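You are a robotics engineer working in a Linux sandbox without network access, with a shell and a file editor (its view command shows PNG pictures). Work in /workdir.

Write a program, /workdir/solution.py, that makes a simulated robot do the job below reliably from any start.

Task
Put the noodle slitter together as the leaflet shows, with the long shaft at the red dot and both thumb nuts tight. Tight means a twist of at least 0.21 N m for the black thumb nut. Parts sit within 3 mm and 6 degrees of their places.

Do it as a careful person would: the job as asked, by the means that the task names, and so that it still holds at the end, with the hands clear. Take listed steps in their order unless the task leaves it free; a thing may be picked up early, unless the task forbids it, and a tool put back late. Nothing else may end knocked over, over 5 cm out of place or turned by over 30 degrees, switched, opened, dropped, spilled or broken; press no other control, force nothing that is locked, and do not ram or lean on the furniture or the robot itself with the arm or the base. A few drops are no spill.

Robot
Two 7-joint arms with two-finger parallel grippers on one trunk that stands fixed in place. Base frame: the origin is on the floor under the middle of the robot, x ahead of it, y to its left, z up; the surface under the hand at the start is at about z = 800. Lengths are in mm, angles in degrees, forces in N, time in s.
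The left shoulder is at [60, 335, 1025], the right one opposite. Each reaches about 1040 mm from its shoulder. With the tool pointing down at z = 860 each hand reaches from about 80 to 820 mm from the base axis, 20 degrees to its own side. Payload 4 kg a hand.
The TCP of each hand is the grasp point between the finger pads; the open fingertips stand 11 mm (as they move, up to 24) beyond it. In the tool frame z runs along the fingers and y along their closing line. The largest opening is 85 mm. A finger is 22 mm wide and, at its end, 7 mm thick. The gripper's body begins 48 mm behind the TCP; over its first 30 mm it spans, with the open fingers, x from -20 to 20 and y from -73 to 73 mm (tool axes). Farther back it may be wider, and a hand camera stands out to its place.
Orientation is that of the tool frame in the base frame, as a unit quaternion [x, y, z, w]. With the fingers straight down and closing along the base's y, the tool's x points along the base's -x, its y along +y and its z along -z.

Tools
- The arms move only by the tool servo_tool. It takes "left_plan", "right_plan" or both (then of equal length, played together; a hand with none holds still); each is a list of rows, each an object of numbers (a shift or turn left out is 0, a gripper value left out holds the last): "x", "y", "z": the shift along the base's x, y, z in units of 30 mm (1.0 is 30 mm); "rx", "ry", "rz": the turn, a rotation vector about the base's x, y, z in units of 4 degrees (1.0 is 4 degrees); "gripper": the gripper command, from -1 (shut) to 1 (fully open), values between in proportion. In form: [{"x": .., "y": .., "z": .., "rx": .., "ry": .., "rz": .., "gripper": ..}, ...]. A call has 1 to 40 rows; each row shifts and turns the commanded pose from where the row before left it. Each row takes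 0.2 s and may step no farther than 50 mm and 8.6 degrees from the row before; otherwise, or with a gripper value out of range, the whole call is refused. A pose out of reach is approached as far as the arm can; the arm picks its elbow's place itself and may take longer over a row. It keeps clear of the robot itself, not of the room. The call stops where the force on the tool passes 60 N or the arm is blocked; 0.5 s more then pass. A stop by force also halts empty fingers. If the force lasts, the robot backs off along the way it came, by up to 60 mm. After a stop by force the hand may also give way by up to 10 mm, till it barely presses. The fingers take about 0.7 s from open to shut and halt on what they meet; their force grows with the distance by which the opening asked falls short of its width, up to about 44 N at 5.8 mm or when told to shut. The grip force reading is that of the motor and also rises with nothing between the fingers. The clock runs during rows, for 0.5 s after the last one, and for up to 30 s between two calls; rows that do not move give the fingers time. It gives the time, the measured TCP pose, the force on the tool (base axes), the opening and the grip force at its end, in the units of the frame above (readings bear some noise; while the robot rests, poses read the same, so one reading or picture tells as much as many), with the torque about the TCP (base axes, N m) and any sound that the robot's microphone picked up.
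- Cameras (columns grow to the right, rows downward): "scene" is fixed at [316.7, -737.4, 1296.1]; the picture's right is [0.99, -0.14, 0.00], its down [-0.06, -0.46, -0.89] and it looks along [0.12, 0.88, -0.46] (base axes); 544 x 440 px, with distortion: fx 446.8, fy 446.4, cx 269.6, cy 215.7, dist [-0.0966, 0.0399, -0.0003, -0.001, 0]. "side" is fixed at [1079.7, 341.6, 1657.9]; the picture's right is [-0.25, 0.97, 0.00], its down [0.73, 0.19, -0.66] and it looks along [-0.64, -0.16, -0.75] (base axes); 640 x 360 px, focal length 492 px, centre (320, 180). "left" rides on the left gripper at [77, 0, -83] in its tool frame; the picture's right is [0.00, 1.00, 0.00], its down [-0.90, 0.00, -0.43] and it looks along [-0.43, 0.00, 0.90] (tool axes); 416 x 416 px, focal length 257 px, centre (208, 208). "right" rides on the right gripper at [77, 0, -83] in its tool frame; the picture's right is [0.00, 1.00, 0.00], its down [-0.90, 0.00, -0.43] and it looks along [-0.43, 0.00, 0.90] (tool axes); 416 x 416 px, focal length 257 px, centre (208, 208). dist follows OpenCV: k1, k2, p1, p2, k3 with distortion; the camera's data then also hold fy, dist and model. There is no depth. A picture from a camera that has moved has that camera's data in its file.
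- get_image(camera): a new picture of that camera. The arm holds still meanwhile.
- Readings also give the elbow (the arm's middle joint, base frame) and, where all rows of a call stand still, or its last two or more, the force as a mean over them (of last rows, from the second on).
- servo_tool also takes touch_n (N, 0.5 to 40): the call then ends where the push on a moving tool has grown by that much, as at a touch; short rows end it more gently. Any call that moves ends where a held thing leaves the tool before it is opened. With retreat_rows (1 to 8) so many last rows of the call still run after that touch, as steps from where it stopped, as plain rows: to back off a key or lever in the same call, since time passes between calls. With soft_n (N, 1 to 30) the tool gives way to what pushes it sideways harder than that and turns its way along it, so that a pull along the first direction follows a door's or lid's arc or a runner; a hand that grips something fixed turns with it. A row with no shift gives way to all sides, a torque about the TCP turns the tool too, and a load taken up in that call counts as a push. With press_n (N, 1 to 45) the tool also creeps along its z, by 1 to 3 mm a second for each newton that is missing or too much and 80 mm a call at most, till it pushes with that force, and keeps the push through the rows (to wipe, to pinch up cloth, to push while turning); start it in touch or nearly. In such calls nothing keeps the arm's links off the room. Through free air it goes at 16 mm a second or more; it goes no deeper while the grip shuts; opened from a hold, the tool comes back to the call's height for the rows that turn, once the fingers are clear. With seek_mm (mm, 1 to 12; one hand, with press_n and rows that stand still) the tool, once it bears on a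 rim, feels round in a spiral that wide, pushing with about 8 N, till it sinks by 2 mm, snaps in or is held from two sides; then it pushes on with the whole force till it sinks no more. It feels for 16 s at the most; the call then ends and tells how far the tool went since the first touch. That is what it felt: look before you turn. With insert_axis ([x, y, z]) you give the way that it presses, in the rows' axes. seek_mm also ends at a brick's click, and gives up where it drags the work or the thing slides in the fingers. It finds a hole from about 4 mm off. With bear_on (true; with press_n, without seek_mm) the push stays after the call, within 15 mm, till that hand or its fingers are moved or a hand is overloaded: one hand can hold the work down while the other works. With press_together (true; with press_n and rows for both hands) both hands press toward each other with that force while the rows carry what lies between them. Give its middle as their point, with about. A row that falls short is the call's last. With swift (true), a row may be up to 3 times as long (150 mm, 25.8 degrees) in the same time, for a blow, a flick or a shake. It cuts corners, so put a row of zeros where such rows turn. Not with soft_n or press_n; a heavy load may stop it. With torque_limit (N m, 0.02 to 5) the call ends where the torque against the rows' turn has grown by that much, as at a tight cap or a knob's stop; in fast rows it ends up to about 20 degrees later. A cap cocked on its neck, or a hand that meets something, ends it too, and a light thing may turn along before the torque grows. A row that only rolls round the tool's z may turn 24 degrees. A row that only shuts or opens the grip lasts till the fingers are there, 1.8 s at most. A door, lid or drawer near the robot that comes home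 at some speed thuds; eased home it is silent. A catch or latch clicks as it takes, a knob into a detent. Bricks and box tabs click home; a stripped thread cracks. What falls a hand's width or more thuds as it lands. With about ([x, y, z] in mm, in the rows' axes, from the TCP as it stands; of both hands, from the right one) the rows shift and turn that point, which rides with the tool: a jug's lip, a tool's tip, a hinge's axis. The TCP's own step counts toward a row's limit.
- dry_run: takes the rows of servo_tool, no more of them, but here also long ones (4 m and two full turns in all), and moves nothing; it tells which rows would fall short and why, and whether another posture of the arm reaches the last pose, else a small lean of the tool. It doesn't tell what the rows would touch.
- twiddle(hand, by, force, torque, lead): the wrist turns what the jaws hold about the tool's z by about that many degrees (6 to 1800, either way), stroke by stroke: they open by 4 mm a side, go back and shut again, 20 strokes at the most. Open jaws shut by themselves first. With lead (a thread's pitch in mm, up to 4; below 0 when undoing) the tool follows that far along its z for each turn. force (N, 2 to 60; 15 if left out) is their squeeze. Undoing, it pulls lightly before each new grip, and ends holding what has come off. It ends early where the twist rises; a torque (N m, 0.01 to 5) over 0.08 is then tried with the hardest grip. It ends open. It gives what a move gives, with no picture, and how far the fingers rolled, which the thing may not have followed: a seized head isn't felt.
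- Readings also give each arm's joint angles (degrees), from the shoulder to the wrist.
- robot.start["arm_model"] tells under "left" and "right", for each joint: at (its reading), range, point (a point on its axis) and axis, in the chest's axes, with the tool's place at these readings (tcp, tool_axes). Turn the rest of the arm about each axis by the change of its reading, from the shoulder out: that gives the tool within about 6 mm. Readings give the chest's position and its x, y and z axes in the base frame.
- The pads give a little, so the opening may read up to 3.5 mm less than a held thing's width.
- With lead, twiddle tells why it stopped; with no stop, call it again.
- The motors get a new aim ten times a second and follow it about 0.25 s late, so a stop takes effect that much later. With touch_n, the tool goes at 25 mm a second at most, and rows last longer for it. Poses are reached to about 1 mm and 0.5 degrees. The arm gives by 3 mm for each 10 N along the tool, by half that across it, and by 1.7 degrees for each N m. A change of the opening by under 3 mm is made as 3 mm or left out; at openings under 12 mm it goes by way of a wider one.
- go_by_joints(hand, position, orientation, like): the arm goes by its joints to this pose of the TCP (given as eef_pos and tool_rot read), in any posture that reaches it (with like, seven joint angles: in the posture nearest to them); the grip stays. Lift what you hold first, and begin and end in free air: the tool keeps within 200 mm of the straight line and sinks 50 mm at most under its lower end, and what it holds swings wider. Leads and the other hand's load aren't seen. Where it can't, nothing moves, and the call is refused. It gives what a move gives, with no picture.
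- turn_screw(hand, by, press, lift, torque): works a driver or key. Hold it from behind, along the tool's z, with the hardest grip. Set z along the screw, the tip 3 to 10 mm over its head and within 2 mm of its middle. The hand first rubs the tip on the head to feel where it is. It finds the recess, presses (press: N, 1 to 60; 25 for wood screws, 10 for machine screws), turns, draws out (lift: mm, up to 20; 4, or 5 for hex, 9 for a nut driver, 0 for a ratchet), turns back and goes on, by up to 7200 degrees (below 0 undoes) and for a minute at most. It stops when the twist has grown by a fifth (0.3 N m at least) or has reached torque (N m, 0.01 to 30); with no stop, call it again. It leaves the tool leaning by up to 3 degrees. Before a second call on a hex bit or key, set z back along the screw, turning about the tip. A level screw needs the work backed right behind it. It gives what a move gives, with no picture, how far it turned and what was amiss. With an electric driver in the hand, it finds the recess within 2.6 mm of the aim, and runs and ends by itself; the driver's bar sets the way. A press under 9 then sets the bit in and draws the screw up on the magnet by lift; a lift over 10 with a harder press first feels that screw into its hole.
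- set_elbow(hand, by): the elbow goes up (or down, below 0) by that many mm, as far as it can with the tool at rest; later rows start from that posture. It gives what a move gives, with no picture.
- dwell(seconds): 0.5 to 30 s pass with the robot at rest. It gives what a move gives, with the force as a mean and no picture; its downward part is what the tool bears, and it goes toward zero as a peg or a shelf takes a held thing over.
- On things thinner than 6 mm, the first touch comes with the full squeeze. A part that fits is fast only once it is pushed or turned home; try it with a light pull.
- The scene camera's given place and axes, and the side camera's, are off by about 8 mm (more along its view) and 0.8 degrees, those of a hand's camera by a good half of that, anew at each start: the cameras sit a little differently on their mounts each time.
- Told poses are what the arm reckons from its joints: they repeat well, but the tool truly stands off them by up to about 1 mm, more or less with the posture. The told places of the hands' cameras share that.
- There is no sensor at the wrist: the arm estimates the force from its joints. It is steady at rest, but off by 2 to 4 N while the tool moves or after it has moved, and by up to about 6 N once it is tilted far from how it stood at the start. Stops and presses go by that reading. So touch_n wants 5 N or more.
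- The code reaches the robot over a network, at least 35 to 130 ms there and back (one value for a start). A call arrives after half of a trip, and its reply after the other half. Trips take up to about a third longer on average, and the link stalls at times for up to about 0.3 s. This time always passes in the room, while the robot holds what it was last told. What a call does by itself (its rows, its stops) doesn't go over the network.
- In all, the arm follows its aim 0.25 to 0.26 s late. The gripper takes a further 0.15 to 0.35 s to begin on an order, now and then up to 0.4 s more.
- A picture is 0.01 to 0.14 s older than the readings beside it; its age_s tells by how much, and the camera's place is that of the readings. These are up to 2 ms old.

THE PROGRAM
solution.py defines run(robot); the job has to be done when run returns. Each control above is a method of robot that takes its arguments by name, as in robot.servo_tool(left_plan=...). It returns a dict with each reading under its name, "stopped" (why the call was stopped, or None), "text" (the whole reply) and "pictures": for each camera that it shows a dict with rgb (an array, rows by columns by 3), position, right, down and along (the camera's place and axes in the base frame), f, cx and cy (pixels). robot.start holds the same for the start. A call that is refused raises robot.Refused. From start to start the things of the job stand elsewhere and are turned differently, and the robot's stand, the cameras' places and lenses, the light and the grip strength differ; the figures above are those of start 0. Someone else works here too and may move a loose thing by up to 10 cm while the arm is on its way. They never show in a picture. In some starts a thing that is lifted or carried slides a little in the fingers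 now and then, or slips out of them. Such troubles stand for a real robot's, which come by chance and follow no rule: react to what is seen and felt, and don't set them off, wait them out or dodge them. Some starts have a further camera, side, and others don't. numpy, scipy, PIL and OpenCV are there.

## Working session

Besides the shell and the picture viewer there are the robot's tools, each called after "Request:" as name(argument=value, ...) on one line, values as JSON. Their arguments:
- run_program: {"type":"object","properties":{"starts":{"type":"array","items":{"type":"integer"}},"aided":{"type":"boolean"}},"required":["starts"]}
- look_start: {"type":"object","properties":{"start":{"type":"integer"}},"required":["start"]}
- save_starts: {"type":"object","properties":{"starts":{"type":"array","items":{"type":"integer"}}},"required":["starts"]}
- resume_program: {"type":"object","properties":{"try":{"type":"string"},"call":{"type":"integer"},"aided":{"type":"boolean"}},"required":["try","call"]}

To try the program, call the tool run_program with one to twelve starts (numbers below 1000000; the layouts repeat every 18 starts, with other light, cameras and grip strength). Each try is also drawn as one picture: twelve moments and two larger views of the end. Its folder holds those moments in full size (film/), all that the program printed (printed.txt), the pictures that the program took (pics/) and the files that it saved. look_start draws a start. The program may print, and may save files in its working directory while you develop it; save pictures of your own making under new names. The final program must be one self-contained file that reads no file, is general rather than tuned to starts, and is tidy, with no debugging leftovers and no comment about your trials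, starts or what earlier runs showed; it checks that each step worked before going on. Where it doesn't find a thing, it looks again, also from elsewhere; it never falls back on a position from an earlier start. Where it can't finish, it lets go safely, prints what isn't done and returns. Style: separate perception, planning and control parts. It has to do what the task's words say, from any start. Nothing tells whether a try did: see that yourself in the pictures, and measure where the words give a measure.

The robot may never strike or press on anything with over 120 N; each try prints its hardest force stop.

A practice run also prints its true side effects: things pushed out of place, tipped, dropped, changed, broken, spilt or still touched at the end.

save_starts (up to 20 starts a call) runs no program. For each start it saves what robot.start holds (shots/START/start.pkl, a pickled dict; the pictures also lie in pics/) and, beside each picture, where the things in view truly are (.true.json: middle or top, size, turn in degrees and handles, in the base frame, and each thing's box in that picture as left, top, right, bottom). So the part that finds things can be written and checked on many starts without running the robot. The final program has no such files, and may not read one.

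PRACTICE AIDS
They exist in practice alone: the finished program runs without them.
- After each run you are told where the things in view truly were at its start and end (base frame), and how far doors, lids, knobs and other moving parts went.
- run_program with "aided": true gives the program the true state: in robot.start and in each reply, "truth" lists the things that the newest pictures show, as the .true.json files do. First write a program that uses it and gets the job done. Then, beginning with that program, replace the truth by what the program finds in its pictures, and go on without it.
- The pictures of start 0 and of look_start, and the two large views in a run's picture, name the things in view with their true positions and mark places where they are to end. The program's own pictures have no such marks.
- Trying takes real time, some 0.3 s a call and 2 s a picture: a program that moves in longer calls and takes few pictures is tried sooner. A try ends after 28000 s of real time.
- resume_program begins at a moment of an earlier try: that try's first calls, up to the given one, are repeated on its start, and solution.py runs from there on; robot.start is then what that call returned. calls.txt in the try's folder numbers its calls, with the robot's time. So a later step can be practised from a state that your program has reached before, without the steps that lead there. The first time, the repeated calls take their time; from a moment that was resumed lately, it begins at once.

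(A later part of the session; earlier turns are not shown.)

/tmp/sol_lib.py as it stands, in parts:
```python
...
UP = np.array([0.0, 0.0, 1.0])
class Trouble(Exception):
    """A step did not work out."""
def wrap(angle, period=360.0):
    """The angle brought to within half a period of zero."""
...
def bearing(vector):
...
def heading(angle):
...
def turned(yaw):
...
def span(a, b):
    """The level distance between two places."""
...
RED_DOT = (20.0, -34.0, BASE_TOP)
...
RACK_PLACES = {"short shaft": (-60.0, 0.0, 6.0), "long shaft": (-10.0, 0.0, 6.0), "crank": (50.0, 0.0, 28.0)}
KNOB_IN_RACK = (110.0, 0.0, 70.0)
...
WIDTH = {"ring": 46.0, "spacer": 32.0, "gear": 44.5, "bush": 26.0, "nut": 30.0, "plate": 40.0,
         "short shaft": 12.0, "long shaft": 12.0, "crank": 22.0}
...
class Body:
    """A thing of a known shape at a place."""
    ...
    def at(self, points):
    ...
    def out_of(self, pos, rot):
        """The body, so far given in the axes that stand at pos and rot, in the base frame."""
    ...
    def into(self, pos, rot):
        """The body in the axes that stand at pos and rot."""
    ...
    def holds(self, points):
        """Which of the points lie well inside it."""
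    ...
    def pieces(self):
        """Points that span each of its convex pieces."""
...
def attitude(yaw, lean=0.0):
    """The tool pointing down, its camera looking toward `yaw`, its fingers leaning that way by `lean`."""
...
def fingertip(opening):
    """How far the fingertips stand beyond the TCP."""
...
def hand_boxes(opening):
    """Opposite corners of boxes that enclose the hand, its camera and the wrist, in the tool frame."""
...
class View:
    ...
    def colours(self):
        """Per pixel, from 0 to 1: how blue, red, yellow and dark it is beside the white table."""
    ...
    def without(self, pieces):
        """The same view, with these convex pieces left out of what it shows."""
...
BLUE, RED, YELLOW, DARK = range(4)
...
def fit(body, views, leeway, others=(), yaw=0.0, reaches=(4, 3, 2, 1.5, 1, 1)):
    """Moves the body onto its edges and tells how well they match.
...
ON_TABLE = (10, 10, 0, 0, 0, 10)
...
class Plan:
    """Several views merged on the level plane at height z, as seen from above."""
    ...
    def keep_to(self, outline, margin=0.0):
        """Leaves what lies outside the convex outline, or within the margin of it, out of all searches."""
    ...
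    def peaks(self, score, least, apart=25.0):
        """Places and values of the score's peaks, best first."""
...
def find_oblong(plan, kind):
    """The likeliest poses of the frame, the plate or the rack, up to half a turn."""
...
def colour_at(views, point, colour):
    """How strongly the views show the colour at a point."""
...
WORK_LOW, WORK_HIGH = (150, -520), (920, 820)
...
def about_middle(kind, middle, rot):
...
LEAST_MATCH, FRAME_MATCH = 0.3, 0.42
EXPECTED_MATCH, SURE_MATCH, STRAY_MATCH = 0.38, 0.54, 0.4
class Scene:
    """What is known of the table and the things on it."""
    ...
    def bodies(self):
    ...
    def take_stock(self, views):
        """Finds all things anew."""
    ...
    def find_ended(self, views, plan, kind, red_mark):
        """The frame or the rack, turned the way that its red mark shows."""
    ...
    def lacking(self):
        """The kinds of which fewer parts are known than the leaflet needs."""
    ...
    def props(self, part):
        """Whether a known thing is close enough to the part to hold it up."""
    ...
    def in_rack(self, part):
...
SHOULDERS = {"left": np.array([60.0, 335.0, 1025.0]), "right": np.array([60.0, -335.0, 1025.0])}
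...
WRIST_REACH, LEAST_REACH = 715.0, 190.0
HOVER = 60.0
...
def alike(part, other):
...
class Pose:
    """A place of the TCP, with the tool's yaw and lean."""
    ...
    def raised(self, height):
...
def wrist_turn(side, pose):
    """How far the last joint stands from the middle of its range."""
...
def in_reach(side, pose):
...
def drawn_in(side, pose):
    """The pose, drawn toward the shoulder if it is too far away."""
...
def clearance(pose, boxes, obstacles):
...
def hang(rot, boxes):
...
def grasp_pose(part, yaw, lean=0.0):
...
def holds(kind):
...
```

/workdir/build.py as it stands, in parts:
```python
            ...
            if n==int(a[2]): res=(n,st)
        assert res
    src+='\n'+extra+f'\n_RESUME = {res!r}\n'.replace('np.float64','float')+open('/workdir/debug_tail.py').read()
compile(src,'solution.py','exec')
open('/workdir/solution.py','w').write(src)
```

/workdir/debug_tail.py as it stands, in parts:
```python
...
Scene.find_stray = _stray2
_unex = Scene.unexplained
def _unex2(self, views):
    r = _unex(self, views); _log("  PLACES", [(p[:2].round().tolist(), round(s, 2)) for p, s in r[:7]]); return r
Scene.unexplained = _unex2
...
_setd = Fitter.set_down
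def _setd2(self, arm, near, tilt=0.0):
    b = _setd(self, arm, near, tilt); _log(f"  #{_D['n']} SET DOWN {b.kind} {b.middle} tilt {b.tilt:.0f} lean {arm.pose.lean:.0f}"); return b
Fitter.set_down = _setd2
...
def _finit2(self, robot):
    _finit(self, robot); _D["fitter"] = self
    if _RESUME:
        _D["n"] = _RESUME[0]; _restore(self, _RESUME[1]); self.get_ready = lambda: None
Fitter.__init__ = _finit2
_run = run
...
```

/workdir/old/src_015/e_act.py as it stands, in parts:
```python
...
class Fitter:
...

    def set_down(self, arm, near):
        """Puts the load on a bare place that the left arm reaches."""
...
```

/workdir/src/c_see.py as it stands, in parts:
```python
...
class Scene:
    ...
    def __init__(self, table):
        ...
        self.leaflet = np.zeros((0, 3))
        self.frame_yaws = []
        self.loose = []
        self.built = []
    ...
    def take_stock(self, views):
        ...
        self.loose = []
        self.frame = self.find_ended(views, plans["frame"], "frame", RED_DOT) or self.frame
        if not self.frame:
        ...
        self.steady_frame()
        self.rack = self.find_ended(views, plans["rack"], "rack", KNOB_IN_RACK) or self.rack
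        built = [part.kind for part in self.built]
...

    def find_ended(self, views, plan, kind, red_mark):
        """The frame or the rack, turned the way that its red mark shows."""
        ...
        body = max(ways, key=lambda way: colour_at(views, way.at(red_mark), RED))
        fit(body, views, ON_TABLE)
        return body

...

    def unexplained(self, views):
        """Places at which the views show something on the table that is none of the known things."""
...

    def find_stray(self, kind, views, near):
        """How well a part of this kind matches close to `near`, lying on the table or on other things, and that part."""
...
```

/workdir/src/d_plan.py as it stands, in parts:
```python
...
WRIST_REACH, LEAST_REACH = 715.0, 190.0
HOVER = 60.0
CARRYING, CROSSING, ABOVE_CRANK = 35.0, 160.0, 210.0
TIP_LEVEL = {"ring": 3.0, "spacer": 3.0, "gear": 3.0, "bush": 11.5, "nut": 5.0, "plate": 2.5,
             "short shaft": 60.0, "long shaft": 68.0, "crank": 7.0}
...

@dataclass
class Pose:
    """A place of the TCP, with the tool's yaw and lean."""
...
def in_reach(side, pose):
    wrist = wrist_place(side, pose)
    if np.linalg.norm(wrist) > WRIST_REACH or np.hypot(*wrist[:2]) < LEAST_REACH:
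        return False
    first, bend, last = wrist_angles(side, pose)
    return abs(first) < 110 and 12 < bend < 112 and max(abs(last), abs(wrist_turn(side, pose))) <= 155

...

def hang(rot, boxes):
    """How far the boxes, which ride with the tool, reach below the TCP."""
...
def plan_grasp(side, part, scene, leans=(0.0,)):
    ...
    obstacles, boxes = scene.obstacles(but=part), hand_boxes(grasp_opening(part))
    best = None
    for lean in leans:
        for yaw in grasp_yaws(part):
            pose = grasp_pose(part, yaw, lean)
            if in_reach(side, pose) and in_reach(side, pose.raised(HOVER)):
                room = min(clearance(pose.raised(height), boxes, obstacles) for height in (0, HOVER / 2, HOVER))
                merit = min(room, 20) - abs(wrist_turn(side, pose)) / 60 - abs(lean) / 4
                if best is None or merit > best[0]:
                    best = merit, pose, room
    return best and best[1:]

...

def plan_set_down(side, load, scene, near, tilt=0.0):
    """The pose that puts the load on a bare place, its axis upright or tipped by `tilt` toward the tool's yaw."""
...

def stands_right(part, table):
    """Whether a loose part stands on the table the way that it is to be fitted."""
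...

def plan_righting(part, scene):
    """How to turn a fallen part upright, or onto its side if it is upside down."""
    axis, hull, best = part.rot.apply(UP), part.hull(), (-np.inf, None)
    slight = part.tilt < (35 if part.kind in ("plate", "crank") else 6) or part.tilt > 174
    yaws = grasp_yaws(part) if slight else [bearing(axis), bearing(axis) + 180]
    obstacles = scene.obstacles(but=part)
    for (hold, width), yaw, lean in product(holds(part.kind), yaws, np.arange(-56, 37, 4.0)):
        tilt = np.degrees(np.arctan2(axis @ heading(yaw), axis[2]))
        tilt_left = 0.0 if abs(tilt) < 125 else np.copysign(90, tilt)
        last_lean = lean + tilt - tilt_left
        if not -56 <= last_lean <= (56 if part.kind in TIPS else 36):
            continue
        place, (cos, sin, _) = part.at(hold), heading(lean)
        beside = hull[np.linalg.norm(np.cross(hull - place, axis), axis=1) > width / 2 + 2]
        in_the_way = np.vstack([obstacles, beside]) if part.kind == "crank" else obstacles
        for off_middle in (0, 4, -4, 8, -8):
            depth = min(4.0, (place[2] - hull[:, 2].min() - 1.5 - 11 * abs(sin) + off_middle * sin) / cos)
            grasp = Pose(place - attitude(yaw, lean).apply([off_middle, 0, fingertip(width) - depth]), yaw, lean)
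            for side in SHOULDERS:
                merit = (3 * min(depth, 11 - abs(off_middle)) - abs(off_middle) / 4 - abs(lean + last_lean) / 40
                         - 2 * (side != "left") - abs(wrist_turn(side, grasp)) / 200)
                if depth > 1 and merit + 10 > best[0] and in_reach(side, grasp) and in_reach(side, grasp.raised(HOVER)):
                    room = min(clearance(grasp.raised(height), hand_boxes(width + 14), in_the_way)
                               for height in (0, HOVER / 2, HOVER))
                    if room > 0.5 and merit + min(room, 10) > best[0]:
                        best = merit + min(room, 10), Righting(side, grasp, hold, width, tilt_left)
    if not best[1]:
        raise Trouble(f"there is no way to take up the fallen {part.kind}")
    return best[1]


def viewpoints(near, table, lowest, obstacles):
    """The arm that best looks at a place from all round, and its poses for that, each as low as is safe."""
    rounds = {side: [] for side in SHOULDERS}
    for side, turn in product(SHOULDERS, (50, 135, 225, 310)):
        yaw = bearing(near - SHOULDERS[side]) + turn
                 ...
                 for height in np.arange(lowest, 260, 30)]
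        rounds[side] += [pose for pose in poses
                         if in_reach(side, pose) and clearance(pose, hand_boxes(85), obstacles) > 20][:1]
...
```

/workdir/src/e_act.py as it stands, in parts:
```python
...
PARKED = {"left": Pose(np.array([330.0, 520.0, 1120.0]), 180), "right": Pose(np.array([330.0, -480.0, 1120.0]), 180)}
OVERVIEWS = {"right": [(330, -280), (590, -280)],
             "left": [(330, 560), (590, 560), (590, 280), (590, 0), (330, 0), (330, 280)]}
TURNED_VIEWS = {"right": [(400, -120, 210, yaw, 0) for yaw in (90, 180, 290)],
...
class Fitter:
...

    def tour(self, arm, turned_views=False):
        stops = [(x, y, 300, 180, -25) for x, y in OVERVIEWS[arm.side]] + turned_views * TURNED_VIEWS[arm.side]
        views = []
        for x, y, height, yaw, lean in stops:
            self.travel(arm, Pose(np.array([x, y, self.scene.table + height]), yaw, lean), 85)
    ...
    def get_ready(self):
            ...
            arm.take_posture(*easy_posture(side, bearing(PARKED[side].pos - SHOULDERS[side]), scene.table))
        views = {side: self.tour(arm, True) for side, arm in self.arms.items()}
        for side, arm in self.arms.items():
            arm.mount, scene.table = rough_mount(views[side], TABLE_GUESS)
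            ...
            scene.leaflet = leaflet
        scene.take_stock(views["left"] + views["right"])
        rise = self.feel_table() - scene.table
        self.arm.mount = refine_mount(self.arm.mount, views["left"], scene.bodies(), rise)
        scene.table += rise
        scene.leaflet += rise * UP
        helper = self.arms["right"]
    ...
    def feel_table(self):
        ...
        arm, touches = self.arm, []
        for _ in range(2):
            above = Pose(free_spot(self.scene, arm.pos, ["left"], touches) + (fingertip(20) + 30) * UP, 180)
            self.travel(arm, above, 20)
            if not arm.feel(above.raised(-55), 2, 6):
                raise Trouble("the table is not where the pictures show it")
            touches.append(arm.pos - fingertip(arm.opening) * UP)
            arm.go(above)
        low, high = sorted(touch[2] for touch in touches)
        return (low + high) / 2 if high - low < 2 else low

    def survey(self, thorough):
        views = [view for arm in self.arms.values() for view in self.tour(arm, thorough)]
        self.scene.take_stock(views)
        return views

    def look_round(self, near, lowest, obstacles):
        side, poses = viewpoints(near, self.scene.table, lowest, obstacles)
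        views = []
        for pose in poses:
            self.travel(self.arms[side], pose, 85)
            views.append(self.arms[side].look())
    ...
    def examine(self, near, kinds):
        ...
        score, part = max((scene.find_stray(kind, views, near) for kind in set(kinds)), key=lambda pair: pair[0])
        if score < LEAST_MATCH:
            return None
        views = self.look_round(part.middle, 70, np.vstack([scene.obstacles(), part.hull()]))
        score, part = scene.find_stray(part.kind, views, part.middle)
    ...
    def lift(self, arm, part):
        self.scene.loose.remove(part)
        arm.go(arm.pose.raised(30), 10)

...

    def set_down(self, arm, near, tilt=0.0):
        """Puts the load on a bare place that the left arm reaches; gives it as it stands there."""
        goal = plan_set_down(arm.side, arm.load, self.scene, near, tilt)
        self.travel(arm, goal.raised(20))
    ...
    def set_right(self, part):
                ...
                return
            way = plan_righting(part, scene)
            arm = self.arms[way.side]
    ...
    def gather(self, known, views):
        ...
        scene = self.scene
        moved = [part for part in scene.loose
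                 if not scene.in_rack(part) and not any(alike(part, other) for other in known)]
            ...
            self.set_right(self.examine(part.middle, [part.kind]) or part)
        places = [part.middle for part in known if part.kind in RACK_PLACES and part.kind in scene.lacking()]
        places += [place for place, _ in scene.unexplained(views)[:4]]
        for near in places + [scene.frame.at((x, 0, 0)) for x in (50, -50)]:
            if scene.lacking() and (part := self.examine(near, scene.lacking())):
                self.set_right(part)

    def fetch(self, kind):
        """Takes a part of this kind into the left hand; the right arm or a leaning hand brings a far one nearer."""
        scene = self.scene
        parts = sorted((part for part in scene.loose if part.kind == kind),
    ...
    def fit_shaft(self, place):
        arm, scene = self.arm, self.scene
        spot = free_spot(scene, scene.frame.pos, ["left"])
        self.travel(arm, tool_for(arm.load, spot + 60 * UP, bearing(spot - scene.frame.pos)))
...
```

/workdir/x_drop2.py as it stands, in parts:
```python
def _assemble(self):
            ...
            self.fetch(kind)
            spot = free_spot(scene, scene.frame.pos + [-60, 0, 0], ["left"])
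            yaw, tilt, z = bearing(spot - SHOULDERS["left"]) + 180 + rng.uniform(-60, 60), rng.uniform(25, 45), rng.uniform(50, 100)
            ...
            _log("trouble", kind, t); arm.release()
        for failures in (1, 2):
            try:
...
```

```bash
cd /workdir && cat > e4.py <<'E'
from ed import *
between(D,'def plan_set_down','def stands_right','''def resting_tilt(slant):
    """The least tilt with which the tool can put down a load that is tipped by `slant` when the tool is upright."""
    return next(tilt for tilt in (0, 90, -90, 180) if LEANS[0] - 2 <= wrap(slant - tilt) <= LEANS[1] + 2)


def room_for(side, pose, boxes, obstacles):
    """The room that the boxes have on their way down to the pose; below 0 if the arm does not reach it."""
    if not (in_reach(side, pose) and in_reach(side, pose.raised(HOVER))):
        return -1.0
    return min(clearance(pose.raised(height), boxes, obstacles) for height in (0, HOVER / 2, HOVER))


def plan_set_down(side, load, scene, near):
    """The pose that puts the load on a bare place, as upright as can be, and so that it can be turned further."""
    hand = np.vstack([hand_boxes(WIDTH[load.kind] + extra) for extra in (0, 16)])
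    boxes, obstacles, tried = np.vstack([hand, box_round(load)]), scene.obstacles(), []
    tilt = resting_tilt(tool_for(load, near, 0).lean)
    for _ in range(6):
        tried.append(free_spot(scene, near, {side, "left"}, tried))
        rated = []
        for yaw in np.arange(0, 360, 20.0):
            pose = tool_for(load, tried[-1], yaw, tilt)
            lowest = min(load.out_of(pose.pos, pose.rot).hull()[:, 2].min(), pose.pos[2] - hang(pose.rot, hand))
            pose = pose.raised(scene.table - lowest)
            room = room_for(side, pose, boxes, obstacles)
            if abs(tilt) == 90 and room > 8:
                next_grasp = Pose(pose.pos, yaw + 90 - tilt, LEANS[0])
                room = min(room, room_for("left", next_grasp, hand + [[-15], [15]], obstacles) + 6)
            rated.append((min(room, 25) - abs(wrist_turn(side, pose)) / 30, room, pose))
        _, room, pose = max(rated, key=lambda entry: entry[0])
        if room > 8:
            return pose
    raise Trouble(f"there is no room to put the {load.kind} down")


''')
between(D,'@dataclass\nclass Righting','def viewpoints','''def plan_righting(part, scene):
    """The arm, the grasp and the hold with which a fallen part can be turned as far upright as can be."""
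    axis, hull, options = part.rot.apply(UP), part.hull(), []
    slight = part.tilt < (35 if part.kind in ("plate", "crank") else 6) or part.tilt > 174
    yaws = grasp_yaws(part) if slight else [bearing(axis), bearing(axis) + 180]
    for (hold, width), yaw, lean, off_middle, side in product(
            holds(part.kind), yaws, np.arange(LEANS[0], LEANS[1] + 1, 4.0), (0, 4, -4, 8, -8), SHOULDERS):
        place, (cos, sin, _) = part.at(hold), heading(lean)
        depth = min(4.0, (place[2] - hull[:, 2].min() - 1.5 - 11 * abs(sin) + off_middle * sin) / cos)
        if depth > 1:
            grasp = Pose(place - attitude(yaw, lean).apply([off_middle, 0, fingertip(width) - depth]), yaw, lean)
            slant = lean + np.degrees(np.arctan2(axis @ heading(yaw), axis[2]))
            tilt = resting_tilt(slant)
            merit = (3 * min(depth, 11 - abs(off_middle)) - abs(off_middle) / 4 - abs(tilt) / 3 - 2 * (side != "left")
                     - max(abs(lean), abs(wrap(slant - tilt))) / 20 - abs(wrist_turn(side, grasp)) / 200)
            options.append((merit, side, grasp, hold, width))
    best, obstacles = (-np.inf, None), scene.obstacles(but=part)
    for merit, side, grasp, hold, width in sorted(options, key=lambda option: -option[0]):
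        if merit + 10 < best[0]:
            break
        aside = np.linalg.norm(np.cross(hull - part.at(hold), axis), axis=1) > width / 2 + 2
        own = hull[aside & (part.kind == "crank")]
        room = room_for(side, grasp, hand_boxes(width + 14), np.vstack([obstacles, own]))
        if room > 0.5 and merit + min(room, 10) > best[0]:
            best = merit + min(room, 10), (side, grasp, hold, width)
    if not best[1]:
        raise Trouble(f"there is no way to take up the fallen {part.kind}")
    return best[1]


''')
between(D,'    for side, turn in product(SHOULDERS, (50','        rounds[side] += [pose','''    for side, turns in product(SHOULDERS, ((50, 90), (135,), (225,), (310, 270))):
        poses = [drawn_in(side, Pose(np.r_[near[:2], table + height] - (0.55 * height - 32) * heading(yaw), yaw))
                 for yaw in bearing(near - SHOULDERS[side]) + np.array(turns) for height in np.arange(lowest, 260, 30)]
''')
sub(D,'''    if np.linalg.norm(wrist) > WRIST_REACH or np.hypot(*wrist[:2]) < LEAST_REACH:
        return False''','''    across = bearing(wrist) * (1 if side == "right" else -1)
    if np.linalg.norm(wrist) > WRIST_REACH or np.hypot(*wrist[:2]) < LEAST_REACH or across > 68:
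        return False''')
sub(D,'12 < bend < 112','12 < bend < 104')
sub(D,'HOVER = 60.0\n','HOVER = 60.0\nLEANS = (-56.0, 36.0)\n')
between(D,'    best = None\n    for lean in leans:','    return best and best[1:]','''    best = None
    for lean, yaw in product(leans, grasp_yaws(part)):
        pose = grasp_pose(part, yaw, lean)
        room = room_for(side, pose, boxes, obstacles)
        merit = min(room, 20) - abs(wrist_turn(side, pose)) / 60 - abs(lean) / 4
        if room >= 0 and (best is None or merit > best[0]):
            best = merit, pose, room
''')
# move room_for before route helpers
s=open(D).read(); i=s.index('def room_for'); j=s.index('def plan_set_down'); blk=s[i:j]; s=s[:i]+s[j:]; s=s.replace('def hang(rot, boxes):',blk+'def hang(rot, boxes):'); open(D,'w').write(s)

sub(E,'def set_down(self, arm, near, tilt=0.0):','def set_down(self, arm, near):')
sub(E,'self.scene, near, tilt)','self.scene, near)')
between(E,'            way = plan_righting','            scene.loose.remove(part)\n            if not (part','''            side, grasp, hold, width = plan_righting(part, scene)
            arm = self.arms[side]
            self.travel(arm, grasp.raised(HOVER), width + 14)
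            self.close_on(arm, part, grasp, width, hold)
            self.lift(arm, part)
            part = self.set_down(arm, part.pos)
''')
sub(T,'def _setd2(self, arm, near, tilt=0.0):\n    b = _setd(self, arm, near, tilt)','def _setd2(self, arm, near):\n    b = _setd(self, arm, near)')

# the rack keeps its way round
sub(C,'''        self.frame = self.find_ended(views, plans["frame"], "frame", RED_DOT) or self.frame''','''        self.frame = self.find_ended(views, plans["frame"], "frame", RED_DOT, self.frame)''')
sub(C,'''self.find_ended(views, plans["rack"], "rack", KNOB_IN_RACK) or self.rack''','''self.find_ended(views, plans["rack"], "rack", KNOB_IN_RACK, self.rack)''')
between(C,'    def find_ended','        fit(body, views, ON_TABLE)\n        return body','''    def find_ended(self, views, plan, kind, red_mark, before):
        """The frame or the rack, turned the way that it was before, or else the way that its red mark shows."""
        candidates = find_oblong(plan, kind)
        if not candidates or candidates[0][1] < 0.45:
            return before
        body = candidates[0][0]
        body.pos[2] = self.table
        ways = [body, Body(kind, body.pos, turned(body.yaw + 180))]
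        body = max(ways, key=lambda way: colour_at(views, way.at(red_mark), RED)
                   + bool(before and abs(wrap(way.yaw - before.yaw)) < 60))
''')

# background clutter
between(C,'    def unexplained','    def find_stray','''    def clutter(self, views):
        """A plan of the table, and on it how much the views show that belongs to none of the known things."""
        known = [piece for body in self.bodies() for piece in body.pieces()] + [self.leaflet]
        plan = Plan([view.without(known) for view in views], WORK_LOW, WORK_HIGH, self.table + 6, 2.0)
        inside = cv2.erode(plan.keep_to(self.outline, 10).seen.astype(np.uint8), np.ones((3, 3), np.uint8))
        return plan, cv2.GaussianBlur((np.linalg.norm(plan.edges, axis=2) + plan.colours.max(2)) * inside, (0, 0), 5)

    def note_background(self, views):
        self.background = cv2.dilate(self.clutter(views)[1], np.ones((5, 5), np.uint8))

    def unexplained(self, views):
        """Places at which something unknown has come to lie, the plainest first."""
        plan, clutter = self.clutter(views)
        return [place for place, _ in plan.peaks(clutter - self.background, 0.1, 70)]

''')
sub(C,'''        self.frame_yaws = []
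''','''        self.background = 0.0
        self.frame_yaws = []
''')
between(E,'    def tour','        views = []\n        for x, y, height','''    def tour(self, arm, stops):
''')
sub(E,'''OVERVIEWS = {"right": [(330, -280), (590, -280)],
             "left": [(330, 560), (590, 560), (590, 280), (590, 0), (330, 0), (330, 280)]}''','''OVERVIEWS = {"right": [(x, -280, 300, 180, -25) for x in (330, 590)],
             "left": [(x, y, 300, 180, -25) for x, y in ((330, 560), (590, 560), (590, 280), (590, 0), (330, 0), (330, 280))]}''')
sub(E,'''        views = {side: self.tour(arm, True) for side, arm in self.arms.items()}
''','''        views = {side: self.tour(arm, OVERVIEWS[side] + TURNED_VIEWS[side]) for side, arm in self.arms.items()}
''')
sub(E,'''0.0)
        scene.take_stock(views["left"] + views["right"])
''','''0.0)
        scene.take_stock(views["left"] + views["right"])
        if not scene.lacking():
            scene.note_background([view for side in views for view in views[side][:len(OVERVIEWS[side])]])
''')
between(E,'    def survey','    def look_round','''    def survey(self, thorough):
        """Finds all things anew; gives the views from above."""
        above, more = [], []
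        for side, arm in self.arms.items():
            above += self.tour(arm, OVERVIEWS[side])
            more += self.tour(arm, TURNED_VIEWS[side] * thorough)
        self.scene.take_stock(above + more)
        return above

''')
between(E,'        moved = [part for part in scene.loose','            if scene.lacking() and','''        places = [part.middle for part in known if part.kind in RACK_PLACES and part.kind in scene.lacking()]
        places += scene.unexplained(views)[:4] + [scene.frame.at((x, 0, 0)) for x in (50, -50)]
        moved = [part for part in scene.loose
                 if not scene.in_rack(part) and not any(alike(part, other) for other in known)]
        scene.loose = [part for part in scene.loose if part not in moved]
        for part in moved:
            self.set_right(self.examine(part.middle, [part.kind]) or part)
        for near in places:
''')
sub(E,'        if score < LEAST_MATCH:\n            return None\n        views','        if score < STRAY_MATCH - 0.05:\n            return None\n        views')
sub(T,'''r = _unex(self, views); _log("  PLACES", [(p[:2].round().tolist(), round(s, 2)) for p, s in r[:7]]); return r''','''plan, c = self.clutter(views); r = plan.peaks(c - self.background, 0.1, 70); _log("  PLACES", [(p[:2].round().tolist(), round(s, 2)) for p, s in r[:7]]); return [p for p, _ in r]''')
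sub(T,'''    if _RESUME:
''','''    if _RESUME:
        if _RESUME[2]: self.scene.background = pickle.loads(__import__("zlib").decompress(_RESUME[2])).astype(np.float32) / 50
''')
sub(T,'_unex = Scene.unexplained','''_noteb = Scene.note_background
def _noteb2(self, views):
    _noteb(self, views); np.save("background.npy", self.background)
Scene.note_background = _noteb2
_unex = Scene.unexplained''')
sub('/workdir/build.py','        assert res\n','''        assert res
        import os, zlib, numpy as np
        f=f'/workdir/runs/{a[1]}/background.npy'
        res+=(zlib.compress(pickle.dumps((np.load(f)*50).clip(0,255).astype(np.uint8),2)) if os.path.exists(f) else None,)
''')
E
python3 e4.py && sed -i 's/^KINDS = .*/KINDS = ("short shaft", "long shaft", "crank", "nut", "bush")/; s/for failures in (1, 2):/for failures in (1,):/' x_drop2.py && cat > t14.py <<'E'
from dev import *
S=lib()
for run,n,kind,mid,tilt,to in [('017_start37',214,'bush',(543.8,27.1,812.2),90,60),('017_start38',154,'nut',(509.3,488.3,814.4),90,95),('017_start39',239,'crank',(545.9,146.7,810.9),90,3),('017_start37',89,'bush',(537.2,19.5,808.5),180,0),('017_start37',89,'long shaft',(450,60,805.5),90,20)]:
    sc=mkscene(S,looks(run)[n]['state'])
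    rot=Rot.from_euler('xyz',[90,0,to+90] if kind=='crank' else [0,tilt,to],degrees=True)
    part=S.about_middle(kind,np.array(mid),rot)
    for k in range(4):
        if S.stands_right(part,sc.table): break
        t=time.time(); sc.loose.append(part); side,g,hold,w=S.plan_righting(part,sc); sc.loose.remove(part)
        load=part.into(g.pos,g.rot); p=S.plan_set_down(side,load,sc,part.pos); part=load.out_of(p.pos,p.rot)
        gap=part.hull()[:,2].min()-sc.table; part.pos[2]-=gap
        print(run[-2:],kind,side,g.pos,round(g.yaw),g.lean,hold,'->',p.pos,p.yaw,round(p.lean),'tilt',round(part.tilt),'gap',round(gap,1),f'{time.time()-t:.1f}s')
E
python3 t14.py
```

```text
37 bush left [549.61  37.16 831.13] 240 32.0 (0, 0, 13.5) -> [525.5    7.83 821.49] 220.0 -58 tilt 0 gap 1.3 0.2s
38 nut left [509.78 482.85 832.31] 275 -24.0 (0, 0, 10.5) -> [436.26 482.81 832.31] 120.0 -24 tilt 90 gap 0.0 0.5s
38 nut left [446.01 465.92 830.26] 120 36.0 (0, 0, 10.5) -> [442.93 471.26 822.57] 300.0 -54 tilt 0 gap 0.8 0.2s
39 crank left [573.72 208.24 831.02] 183 0.0 (60, 0, 38) -> [576.8  238.22 831.07] 80.0 0 tilt 90 gap 0.0 0.3s
39 crank left [575.64 231.66 828.01] 80 32.0 (60, 0, 38) -> [628.43 544.78 848.61] 120.0 -58 tilt 0 gap 0.0 0.3sTraceback (most recent call last):
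  File "/workdir/t14.py", line 10, in <module>
    load=part.into(g.pos,g.rot); p=S.plan_set_down(side,load,sc,part.pos); part=load.out_of(p.pos,p.rot)
                                   ~~~~~~~~~~~~~~~^^^^^^^^^^^^^^^^^^^^^^^
  File "/tmp/sol_lib.py", line 1310, in plan_set_down
    raise Trouble(f"there is no room to put the {load.kind} down")
sol_lib.Trouble: there is no room to put the bush down
```

```bash
cd /workdir && sed -n '/^def free_spot/,/^def stands_right/p' src/d_plan.py && cat > t15.py <<'E'
from dev import *
S=lib()
sc=mkscene(S,looks('017_start37')[89]['state'])
part=S.about_middle('bush',np.array((537.2,19.5,808.5)),Rot.from_euler('xyz',[0,180,0],degrees=True))
for k in range(3):
    sc.loose.append(part); side,g,hold,w=S.plan_righting(part,sc); sc.loose.remove(part); print(side,g)
    load=part.into(g.pos,g.rot); print('slant',S.tool_for(load,part.pos,0).lean, S.resting_tilt(S.tool_for(load,part.pos,0).lean))
    f=S.room_for
    def rf(*a):
        r=f(*a); R.append(round(r)); return r
    R=[]; S.room_for=rf
    try: p=S.plan_set_down(side,load,sc,part.pos)
    except Exception as e: print(e,R); break
    S.room_for=f; part=load.out_of(p.pos,p.rot); print(p)
E
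python3 t15.py
```

```text
def free_spot(scene, near, sides, shunned=()):
    """A bare place on the table, close to `near` and well away from the shunned ones, that these arms reach."""
    obstacles = scene.obstacles()
    bulk = np.where(obstacles[:, 2] > scene.table + 40, 70.0, 0.0)
    outline = scene.outline.astype(np.float32)
    best, spot = -np.inf, None
    for x in np.arange(WORK_LOW[0], WORK_HIGH[0], 15.0):
        for y in np.arange(WORK_LOW[1], WORK_HIGH[1], 15.0):
            place = np.array([x, y, scene.table])
            if (cv2.pointPolygonTest(outline, (float(x), float(y)), True) > 90
                    and all(260 < span(place, SHOULDERS[side]) < 640 for side in sides)
                    and all(span(place, other) > 200 for other in shunned)):
                room = (np.linalg.norm(obstacles[:, :2] - place[:2], axis=1) - bulk).min()
                merit = min(room, 65) - span(place, near) / 50
                if merit > best:
                    best, spot = merit, place
    if spot is None:
        raise Trouble("there is no bare place on the table")
    return spot


def resting_tilt(slant):
    """The least tilt with which the tool can put down a load that is tipped by `slant` when the tool is upright."""
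    return next(tilt for tilt in (0, 90, -90, 180) if LEANS[0] - 2 <= wrap(slant - tilt) <= LEANS[1] + 2)


def plan_set_down(side, load, scene, near):
    """The pose that puts the load on a bare place, as upright as can be, and so that it can be turned further."""
    hand = np.vstack([hand_boxes(WIDTH[load.kind] + extra) for extra in (0, 16)])
    boxes, obstacles, tried = np.vstack([hand, box_round(load)]), scene.obstacles(), []
    tilt = resting_tilt(tool_for(load, near, 0).lean)
    for _ in range(6):
        tried.append(free_spot(scene, near, {side, "left"}, tried))
        rated = []
        for yaw in np.arange(0, 360, 20.0):
            pose = tool_for(load, tried[-1], yaw, tilt)
            lowest = min(load.out_of(pose.pos, pose.rot).hull()[:, 2].min(), pose.pos[2] - hang(pose.rot, hand))
            pose = pose.raised(scene.table - lowest)
            room = room_for(side, pose, boxes, obstacles)
            if abs(tilt) == 90 and room > 8:
                next_grasp = Pose(pose.pos, yaw + 90 - tilt, LEANS[0])
                room = min(room, room_for("left", next_grasp, hand + [[-15], [15]], obstacles) + 6)
            rated.append((min(room, 25) - abs(wrist_turn(side, pose)) / 30, room, pose))
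        _, room, pose = max(rated, key=lambda entry: entry[0])
        if room > 8:
            return pose
    raise Trouble(f"there is no room to put the {load.kind} down")


def stands_right(part, table):
left Pose(pos=array([537.2 ,  14.54, 827.04]), yaw=np.float64(90.0), lean=np.float64(32.0))
slant -148.0 -90
there is no room to put the bush down [-1, -1, -1, 0, 3, -1, -1, -1, -1, -1, 4, 4, 14, 0, -1, -1, -1, -1, -1, -1, -1, -1, -1, -1, -1, -1, -1, -1, -1, -1, -1, -1, -1, -1, -1, -1, -1, -1, -1, -1, -1, -1, -1, 26, 0, 23, -1, -1, -1, -1, -1, -1, 0, 0, 0, -1, -1, -1, -1, -1, -1, -1, -1, 46, -1, -1, -1, -1, -1, -1, -1, -1, -1, -1, 4, 4, -1, -1, 0, 1, 7, -1, -1, -1, -1, -1, -1, -1, -1, -1, -1, -1, -1, -1, -1, -1, -1, -1, -1, -1, -1, -1, -1, -1, -1, -1, -1, -1, -1, -1, -1, -1]
```

```bash
cd /workdir && cat > e5.py <<'E'
from ed import *
between(D,'def free_spot','def resting_tilt','''def bare_places(scene, near, side="left", apart=0.0):
    """Places on the table that this arm and the left one reach, spaced apart; the roomy and near ones first."""
    obstacles, outline, rated = scene.obstacles(), scene.outline.astype(np.float32), []
    bulk = np.where(obstacles[:, 2] > scene.table + 40, 70.0, 0.0)
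    for x, y in product(np.arange(WORK_LOW[0], WORK_HIGH[0], 15.0), np.arange(WORK_LOW[1], WORK_HIGH[1], 15.0)):
        place = np.array([x, y, scene.table])
        if (cv2.pointPolygonTest(outline, (float(x), float(y)), True) > 90
                and all(260 < span(place, SHOULDERS[arm]) < 640 for arm in (side, "left"))):
            room = (np.linalg.norm(obstacles[:, :2] - place[:2], axis=1) - bulk).min()
            rated.append((min(room, 65) - span(place, near) / 50, place))
    places = []
    for _, place in sorted(rated, key=lambda pair: -pair[0]):
        if len(places) < 60 and all(span(place, other) > apart for other in places):
            places.append(place)
    if not places:
        raise Trouble("there is no bare place on the table")
    return places


''')
between(D,'    boxes, obstacles, tried = np.vstack([hand, box_round','    raise Trouble(f"there is no room to put','''    boxes, obstacles = np.vstack([hand, box_round(load)]), scene.obstacles()
    tilt = resting_tilt(tool_for(load, near, 0).lean)
    for place in bare_places(scene, near, side, 35):
        rated = []
        for yaw in np.arange(0, 360, 15.0):
            pose = tool_for(load, place, yaw, tilt)
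            lowest = min(load.out_of(pose.pos, pose.rot).hull()[:, 2].min(), pose.pos[2] - hang(pose.rot, hand))
            pose = pose.raised(scene.table - lowest)
            room = room_for(side, pose, boxes, obstacles)
            if abs(tilt) == 90 and room > 8:
                middle = np.r_[load.out_of(pose.pos, pose.rot).middle[:2], scene.table + 28]
                next_grasps = Pose(middle, yaw + 90 - tilt, LEANS[0]), Pose(middle, yaw - 90 - tilt, LEANS[1])
                room = min(room, max(room_for("left", grasp, hand, obstacles) for grasp in next_grasps))
            rated.append((min(room, 25) - abs(wrist_turn(side, pose)) / 30, room, pose))
        _, room, pose = max(rated, key=lambda entry: entry[0])
        if room > 8:
            return pose
''')
sub(E,'''        for _ in range(2):
            above = Pose(free_spot(self.scene, arm.pos, ["left"], touches) + (fingertip(20) + 30) * UP, 180)
''','''        for place in bare_places(self.scene, arm.pos, apart=200)[:2]:
            above = Pose(place + (fingertip(20) + 30) * UP, 180)
''')
sub(E,'touches.append(arm.pos - fingertip(arm.opening) * UP)','touches.append(arm.pos[2] - fingertip(arm.opening))')
sub(E,'low, high = sorted(touch[2] for touch in touches)','low, high = min(touches), max(touches)')
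sub(E,'free_spot(scene, scene.frame.pos, ["left"])','bare_places(scene, scene.frame.pos)[0]')
sub('/workdir/x_drop2.py','free_spot(scene, scene.frame.pos + [-60, 0, 0], ["left"])','bare_places(scene, scene.frame.pos + [-60, 0, 0])[0]')
E
python3 e5.py && grep -n free_spot src/*.py debug_tail.py; python3 t14.py
cat > t16.py <<'E'
"""planning-only: random fallen parts in recorded scenes"""
from dev import *
import collections
S=lib(); rng=np.random.default_rng(0); R=collections.Counter()
for run in sorted(glob.glob('runs/015_*')):
    L=looks(run[5:]); st=[r['state'] for r in L.values() if r['why']=='pick'][0]; sc=mkscene(S,st)
    for kind,tilt in [('bush',180),('bush',66),('nut',90),('long shaft',90),('short shaft',90),('crank',90),('crank',151),('ring',90)]:
        while True:
            mid=sc.frame.pos+np.r_[rng.uniform(-250,250,2),0]; to=rng.uniform(0,360)
            rot=Rot.from_euler('xyz',[90,0,to] if (kind,tilt)==('crank',90) else [0,tilt,to],degrees=True)
            part=S.about_middle(kind,mid,rot); part.pos[2]+=sc.table-part.hull()[:,2].min()
            if cv2.pointPolygonTest(sc.outline.astype(np.float32),(float(mid[0]),float(mid[1])),True)>20 and not sc.props(part) and mid[0]<720: break
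        t=time.time(); log=[]
        try:
            for k in range(5):
                if S.stands_right(part,sc.table): break
                sc.loose.append(part)
                try: side,g,hold,w=S.plan_righting(part,sc)
                finally: sc.loose.remove(part)
                load=part.into(g.pos,g.rot); p=S.plan_set_down(side,load,sc,part.pos); part=load.out_of(p.pos,p.rot)
                part.pos[2]-=part.hull()[:,2].min()-sc.table; log.append((side[0],round(g.lean),round(p.lean),round(part.tilt)))
            R[kind,tilt,k]+=1
            if k>3: print(run[-2:],kind,tilt,log)
        except S.Trouble as e:
            R[kind,tilt,'fail']+=1; print(run[-2:],kind,tilt,mid.round(),log,e,f'{time.time()-t:.0f}s',flush=True)
print(sorted(R.items(),key=str))
E
timeout 550 python3 t16.py
```

```text
37 bush left [549.61  37.16 831.13] 240 32.0 (0, 0, 13.5) -> [526.61   6.61 821.49] 225.0 -58 tilt 0 gap 1.3 0.4s
38 nut left [509.78 482.85 832.31] 275 -24.0 (0, 0, 10.5) -> [435.   487.52 832.31] 270.0 -24 tilt 90 gap 0.0 0.7s
38 nut left [435.   507.03 830.26] 270 36.0 (0, 0, 10.5) -> [442.93 471.26 822.57] 300.0 -54 tilt 0 gap 0.8 0.2s
39 crank left [573.72 208.24 831.02] 183 0.0 (60, 0, 38) -> [494.04 356.37 831.07] 240.0 0 tilt 90 gap 0.0 0.3s
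39 crank left [497.37 362.14 828.01] 240 32.0 (60, 0, 38) -> [533.54 397.01 848.61] 105.0 -58 tilt 0 gap 0.0 0.3s
37 bush left [537.2   14.54 827.04] 90 32.0 (0, 0, 13.5) -> [499.77 -76.74 821.49] 60.0 -58 tilt 90 gap 4.3 0.4s
37 bush left [ 482.42 -106.78  828.28] 60 36.0 (0, 0, 13.5) -> [499.15 -69.51 824.69] 75.0 -54 tilt 0 gap 0.0 0.2s
37 long shaft left [436.63  55.14 827.44] 200 32.0 (0, 0, 46) -> [410.68 -48.81 849.81] 75.0 -58 tilt 0 gap 0.0 0.3s
26 short shaft 90 [719. -33. 800.] [] there is no way to take up the fallen short shaft 0s
29 nut 90 [718.  38. 800.] [] there is no way to take up the fallen nut 0s
29 long shaft 90 [651.  -6. 800.] [] there is no way to take up the fallen long shaft 1s
29 short shaft 90 [566. 253. 800.] [] there is no way to take up the fallen short shaft 0s
32 nut 90 [698. 415. 800.] [] there is no way to take up the fallen nut 0s
[(('bush', 180, 2), 7), (('bush', 180, 3), 1), (('bush', 66, 1), 4), (('bush', 66, 2), 4), (('crank', 151, 2), 8), (('crank', 90, 1), 4), (('crank', 90, 2), 3), (('crank', 90, 3), 1), (('long shaft', 90, 'fail'), 1), (('long shaft', 90, 1), 4), (('long shaft', 90, 2), 3), (('nut', 90, 'fail'), 2), (('nut', 90, 1), 3), (('nut', 90, 2), 3), (('ring', 90, 1), 5), (('ring', 90, 2), 3), (('short shaft', 90, 'fail'), 2), (('short shaft', 90, 1), 4), (('short shaft', 90, 2), 2)]
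```

```bash
cd /workdir && python3 build.py dev x_drop2.py && python3 -m pyflakes solution.py
```

```text
python3.13: No module named pyflakes
```

Request:
run_program(starts=[40,41,42], aided=true)

```text
start 40: the program ran to its end; ended at 2059 s after 540 calls; force stops 0; side effects: none; picture: runs/018_start40/film.png
truly, at the start (base frame, mm): slitter frame middle [503.0, 239.0, 865.0], turned 8.0 degrees; short shaft middle [557.0, 500.0, 861.0], turned -83.0 degrees; long shaft middle [563.0, 450.0, 871.0], turned -83.0 degrees; steel slitting ring middle [295.0, 584.0, 806.0], turned 178.0 degrees; blue spacer middle [268.0, 79.0, 806.0], turned -147.0 degrees; steel slitting ring middle [385.0, 535.0, 806.0], turned -107.0 degrees; blue spacer middle [408.0, 41.0, 806.0], turned 41.0 degrees; steel slitting ring middle [447.0, 399.0, 806.0], turned 148.0 degrees; blue spacer middle [602.0, 43.0, 806.0], turned -88.0 degrees; steel slitting ring middle [355.0, 374.0, 806.0], turned 68.0 degrees; blue spacer middle [471.0, -210.0, 806.0], turned -171.0 degrees; steel slitting ring middle [656.0, 560.0, 806.0], turned -33.0 degrees; blue spacer middle [310.0, -171.0, 806.0], turned -42.0 degrees; red gear middle [404.0, -28.0, 806.0], turned -143.0 degrees; red gear middle [425.0, 123.0, 806.0], turned 29.0 degrees; bearing plate middle [571.0, -51.0, 805.0], turned 176.0 degrees
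truly, at the end (base frame, mm): slitter frame middle [503.0, 239.0, 865.0], turned 8.0 degrees; short shaft middle [541.0, 110.0, 855.0], turned -67.0 degrees; long shaft middle [249.0, 485.0, 806.0], turned -114.0 degrees; steel slitting ring middle [295.0, 584.0, 806.0], turned 178.0 degrees; blue spacer middle [268.0, 79.0, 806.0], turned -147.0 degrees; steel slitting ring middle [385.0, 535.0, 806.0], turned -107.0 degrees; blue spacer middle [408.0, 41.0, 806.0], turned 41.0 degrees; steel slitting ring middle [447.0, 399.0, 806.0], turned 148.0 degrees; blue spacer middle [602.0, 43.0, 806.0], turned -88.0 degrees; steel slitting ring middle [355.0, 374.0, 806.0], turned 68.0 degrees; blue spacer middle [471.0, -210.0, 806.0], turned -171.0 degrees; steel slitting ring middle [656.0, 560.0, 806.0], turned -33.0 degrees; blue spacer middle [310.0, -171.0, 806.0], turned -42.0 degrees; red gear middle [404.0, -28.0, 806.0], turned -143.0 degrees; red gear middle [418.0, 99.0, 806.0], turned 26.0 degrees; bearing plate middle [571.0, -51.0, 805.0], turned 176.0 degrees
#116 trouble short shaft the right arm does not get there
#290 trouble long shaft the fingers missed the long shaft
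#345 trouble crank the fingers missed the long shaft
#403 trouble nut the fingers missed the long shaft
#535 trouble bush the fingers missed the long shaft
#540 Not fitted: short shaft, long shaft, ring, spacer, ring, spacer, ring, spacer, ring, spacer, ring, spacer, gea
END calls 540 t 2058.9 pecks [] untwists 16

start 41: the program ran to its end; ended at 1904 s after 518 calls; force stops 0; side effects: none; picture: runs/018_start41/film.png
truly, at the start (base frame, mm): slitter frame middle [444.0, 220.0, 865.0], turned -175.0 degrees; short shaft middle [615.0, 524.0, 861.0], turned -121.0 degrees; long shaft middle [590.0, 481.0, 871.0], turned -121.0 degrees; steel slitting ring middle [650.0, 308.0, 806.0], turned 146.0 degrees; blue spacer middle [684.0, 204.0, 806.0], turned 163.0 degrees; steel slitting ring middle [347.0, 581.0, 806.0], turned -171.0 degrees; blue spacer middle [513.0, -144.0, 806.0], turned 142.0 degrees; steel slitting ring middle [539.0, 675.0, 806.0], turned -39.0 degrees; blue spacer middle [681.0, -149.0, 806.0], turned -10.0 degrees; steel slitting ring middle [397.0, 446.0, 806.0], turned -118.0 degrees; blue spacer middle [610.0, 176.0, 806.0], turned 94.0 degrees; steel slitting ring middle [807.0, 534.0, 806.0], turned -90.0 degrees; blue spacer middle [457.0, -82.0, 806.0], turned 157.0 degrees; red gear middle [383.0, 341.0, 806.0], turned -117.0 degrees; red gear middle [435.0, 29.0, 806.0], turned -46.0 degrees; bearing plate middle [558.0, 39.0, 805.0], turned -105.0 degrees
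truly, at the end (base frame, mm): slitter frame middle [444.0, 220.0, 865.0], turned -175.0 degrees; short shaft middle [376.0, -40.0, 855.0], turned -95.0 degrees; long shaft middle [518.0, 425.0, 806.0], turned -19.0 degrees; steel slitting ring middle [650.0, 308.0, 806.0], turned 146.0 degrees; blue spacer middle [684.0, 204.0, 806.0], turned 163.0 degrees; steel slitting ring middle [347.0, 581.0, 806.0], turned -171.0 degrees; blue spacer middle [513.0, -144.0, 806.0], turned 142.0 degrees; steel slitting ring middle [539.0, 675.0, 806.0], turned -39.0 degrees; blue spacer middle [681.0, -149.0, 806.0], turned -10.0 degrees; steel slitting ring middle [397.0, 446.0, 806.0], turned -118.0 degrees; blue spacer middle [610.0, 176.0, 806.0], turned 94.0 degrees; steel slitting ring middle [807.0, 534.0, 806.0], turned -90.0 degrees; blue spacer middle [457.0, -82.0, 806.0], turned 157.0 degrees; red gear middle [383.0, 341.0, 806.0], turned -117.0 degrees; red gear middle [435.0, 29.0, 806.0], turned -46.0 degrees; bearing plate middle [558.0, 39.0, 805.0], turned -105.0 degrees
#147 RESULT short shaft lacking []
#200 trouble long shaft there is no way to take up the fallen long shaft
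#327 trouble crank there is no way to take up the fallen long shaft
#385 trouble nut there is no way to take up the fallen long shaft
#512 trouble bush there is no way to take up the fallen long shaft
#515 Not fitted: short shaft, long shaft, ring, spacer, ring, spacer, ring, spacer, ring, spacer, ring, spacer, gea
END calls 515 t 1904.1 pecks [] untwists 12

start 42: the program ran to its end; ended at 1949 s after 574 calls; force stops 0; side effects: none; picture: runs/018_start42/film.png
truly, at the start (base frame, mm): slitter frame middle [547.0, 94.0, 865.0], turned -30.0 degrees; short shaft middle [646.0, 457.0, 861.0], turned -87.0 degrees; long shaft middle [649.0, 408.0, 871.0], turned -87.0 degrees; steel slitting ring middle [494.0, 523.0, 806.0], turned 49.0 degrees; blue spacer middle [507.0, -148.0, 806.0], turned 3.0 degrees; steel slitting ring middle [434.0, 320.0, 806.0], turned -6.0 degrees; blue spacer middle [460.0, -350.0, 806.0], turned 31.0 degrees; steel slitting ring middle [356.0, 416.0, 806.0], turned -27.0 degrees; blue spacer middle [363.0, -235.0, 806.0], turned -40.0 degrees; steel slitting ring middle [492.0, 433.0, 806.0], turned 76.0 degrees; blue spacer middle [521.0, 292.0, 806.0], turned -145.0 degrees; steel slitting ring middle [401.0, 156.0, 806.0], turned -90.0 degrees; blue spacer middle [408.0, -140.0, 806.0], turned 29.0 degrees; red gear middle [645.0, -154.0, 806.0], turned -54.0 degrees; red gear middle [710.0, -233.0, 806.0], turned 130.0 degrees; bearing plate middle [493.0, -54.0, 805.0], turned 9.0 degrees
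truly, at the end (base frame, mm): slitter frame middle [547.0, 94.0, 865.0], turned -30.0 degrees; short shaft middle [358.0, 529.0, 855.0], turned 112.0 degrees; long shaft middle [561.0, 926.0, 806.0], turned -99.0 degrees; steel slitting ring middle [493.0, 518.0, 806.0], turned 49.0 degrees; blue spacer middle [507.0, -148.0, 806.0], turned 3.0 degrees; steel slitting ring middle [434.0, 320.0, 806.0], turned -6.0 degrees; blue spacer middle [460.0, -350.0, 806.0], turned 31.0 degrees; steel slitting ring middle [356.0, 416.0, 806.0], turned -27.0 degrees; blue spacer middle [363.0, -235.0, 806.0], turned -40.0 degrees; steel slitting ring middle [492.0, 433.0, 806.0], turned 76.0 degrees; blue spacer middle [521.0, 292.0, 806.0], turned -145.0 degrees; steel slitting ring middle [401.0, 156.0, 806.0], turned -90.0 degrees; blue spacer middle [408.0, -140.0, 806.0], turned 29.0 degrees; red gear middle [645.0, -154.0, 806.0], turned -54.0 degrees; red gear middle [710.0, -233.0, 806.0], turned 130.0 degrees; bearing plate middle [493.0, -54.0, 805.0], turned 9.0 degrees
#149 RESULT short shaft lacking []
#209 RESULT long shaft lacking ['long shaft']
#256 trouble crank there is no way to take up the fallen crank
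#345 trouble nut the left arm was stopped: stopped in row 7 (left hand): the arm was blocked; the commanded pose is
#571 trouble bush there is no way to take up the fallen crank
#574 Not fitted: short shaft, long shaft, ring, spacer, ring, spacer, ring, spacer, ring, spacer, ring, spacer, gea
END calls 574 t 1948.9 pecks [] untwists 11
```

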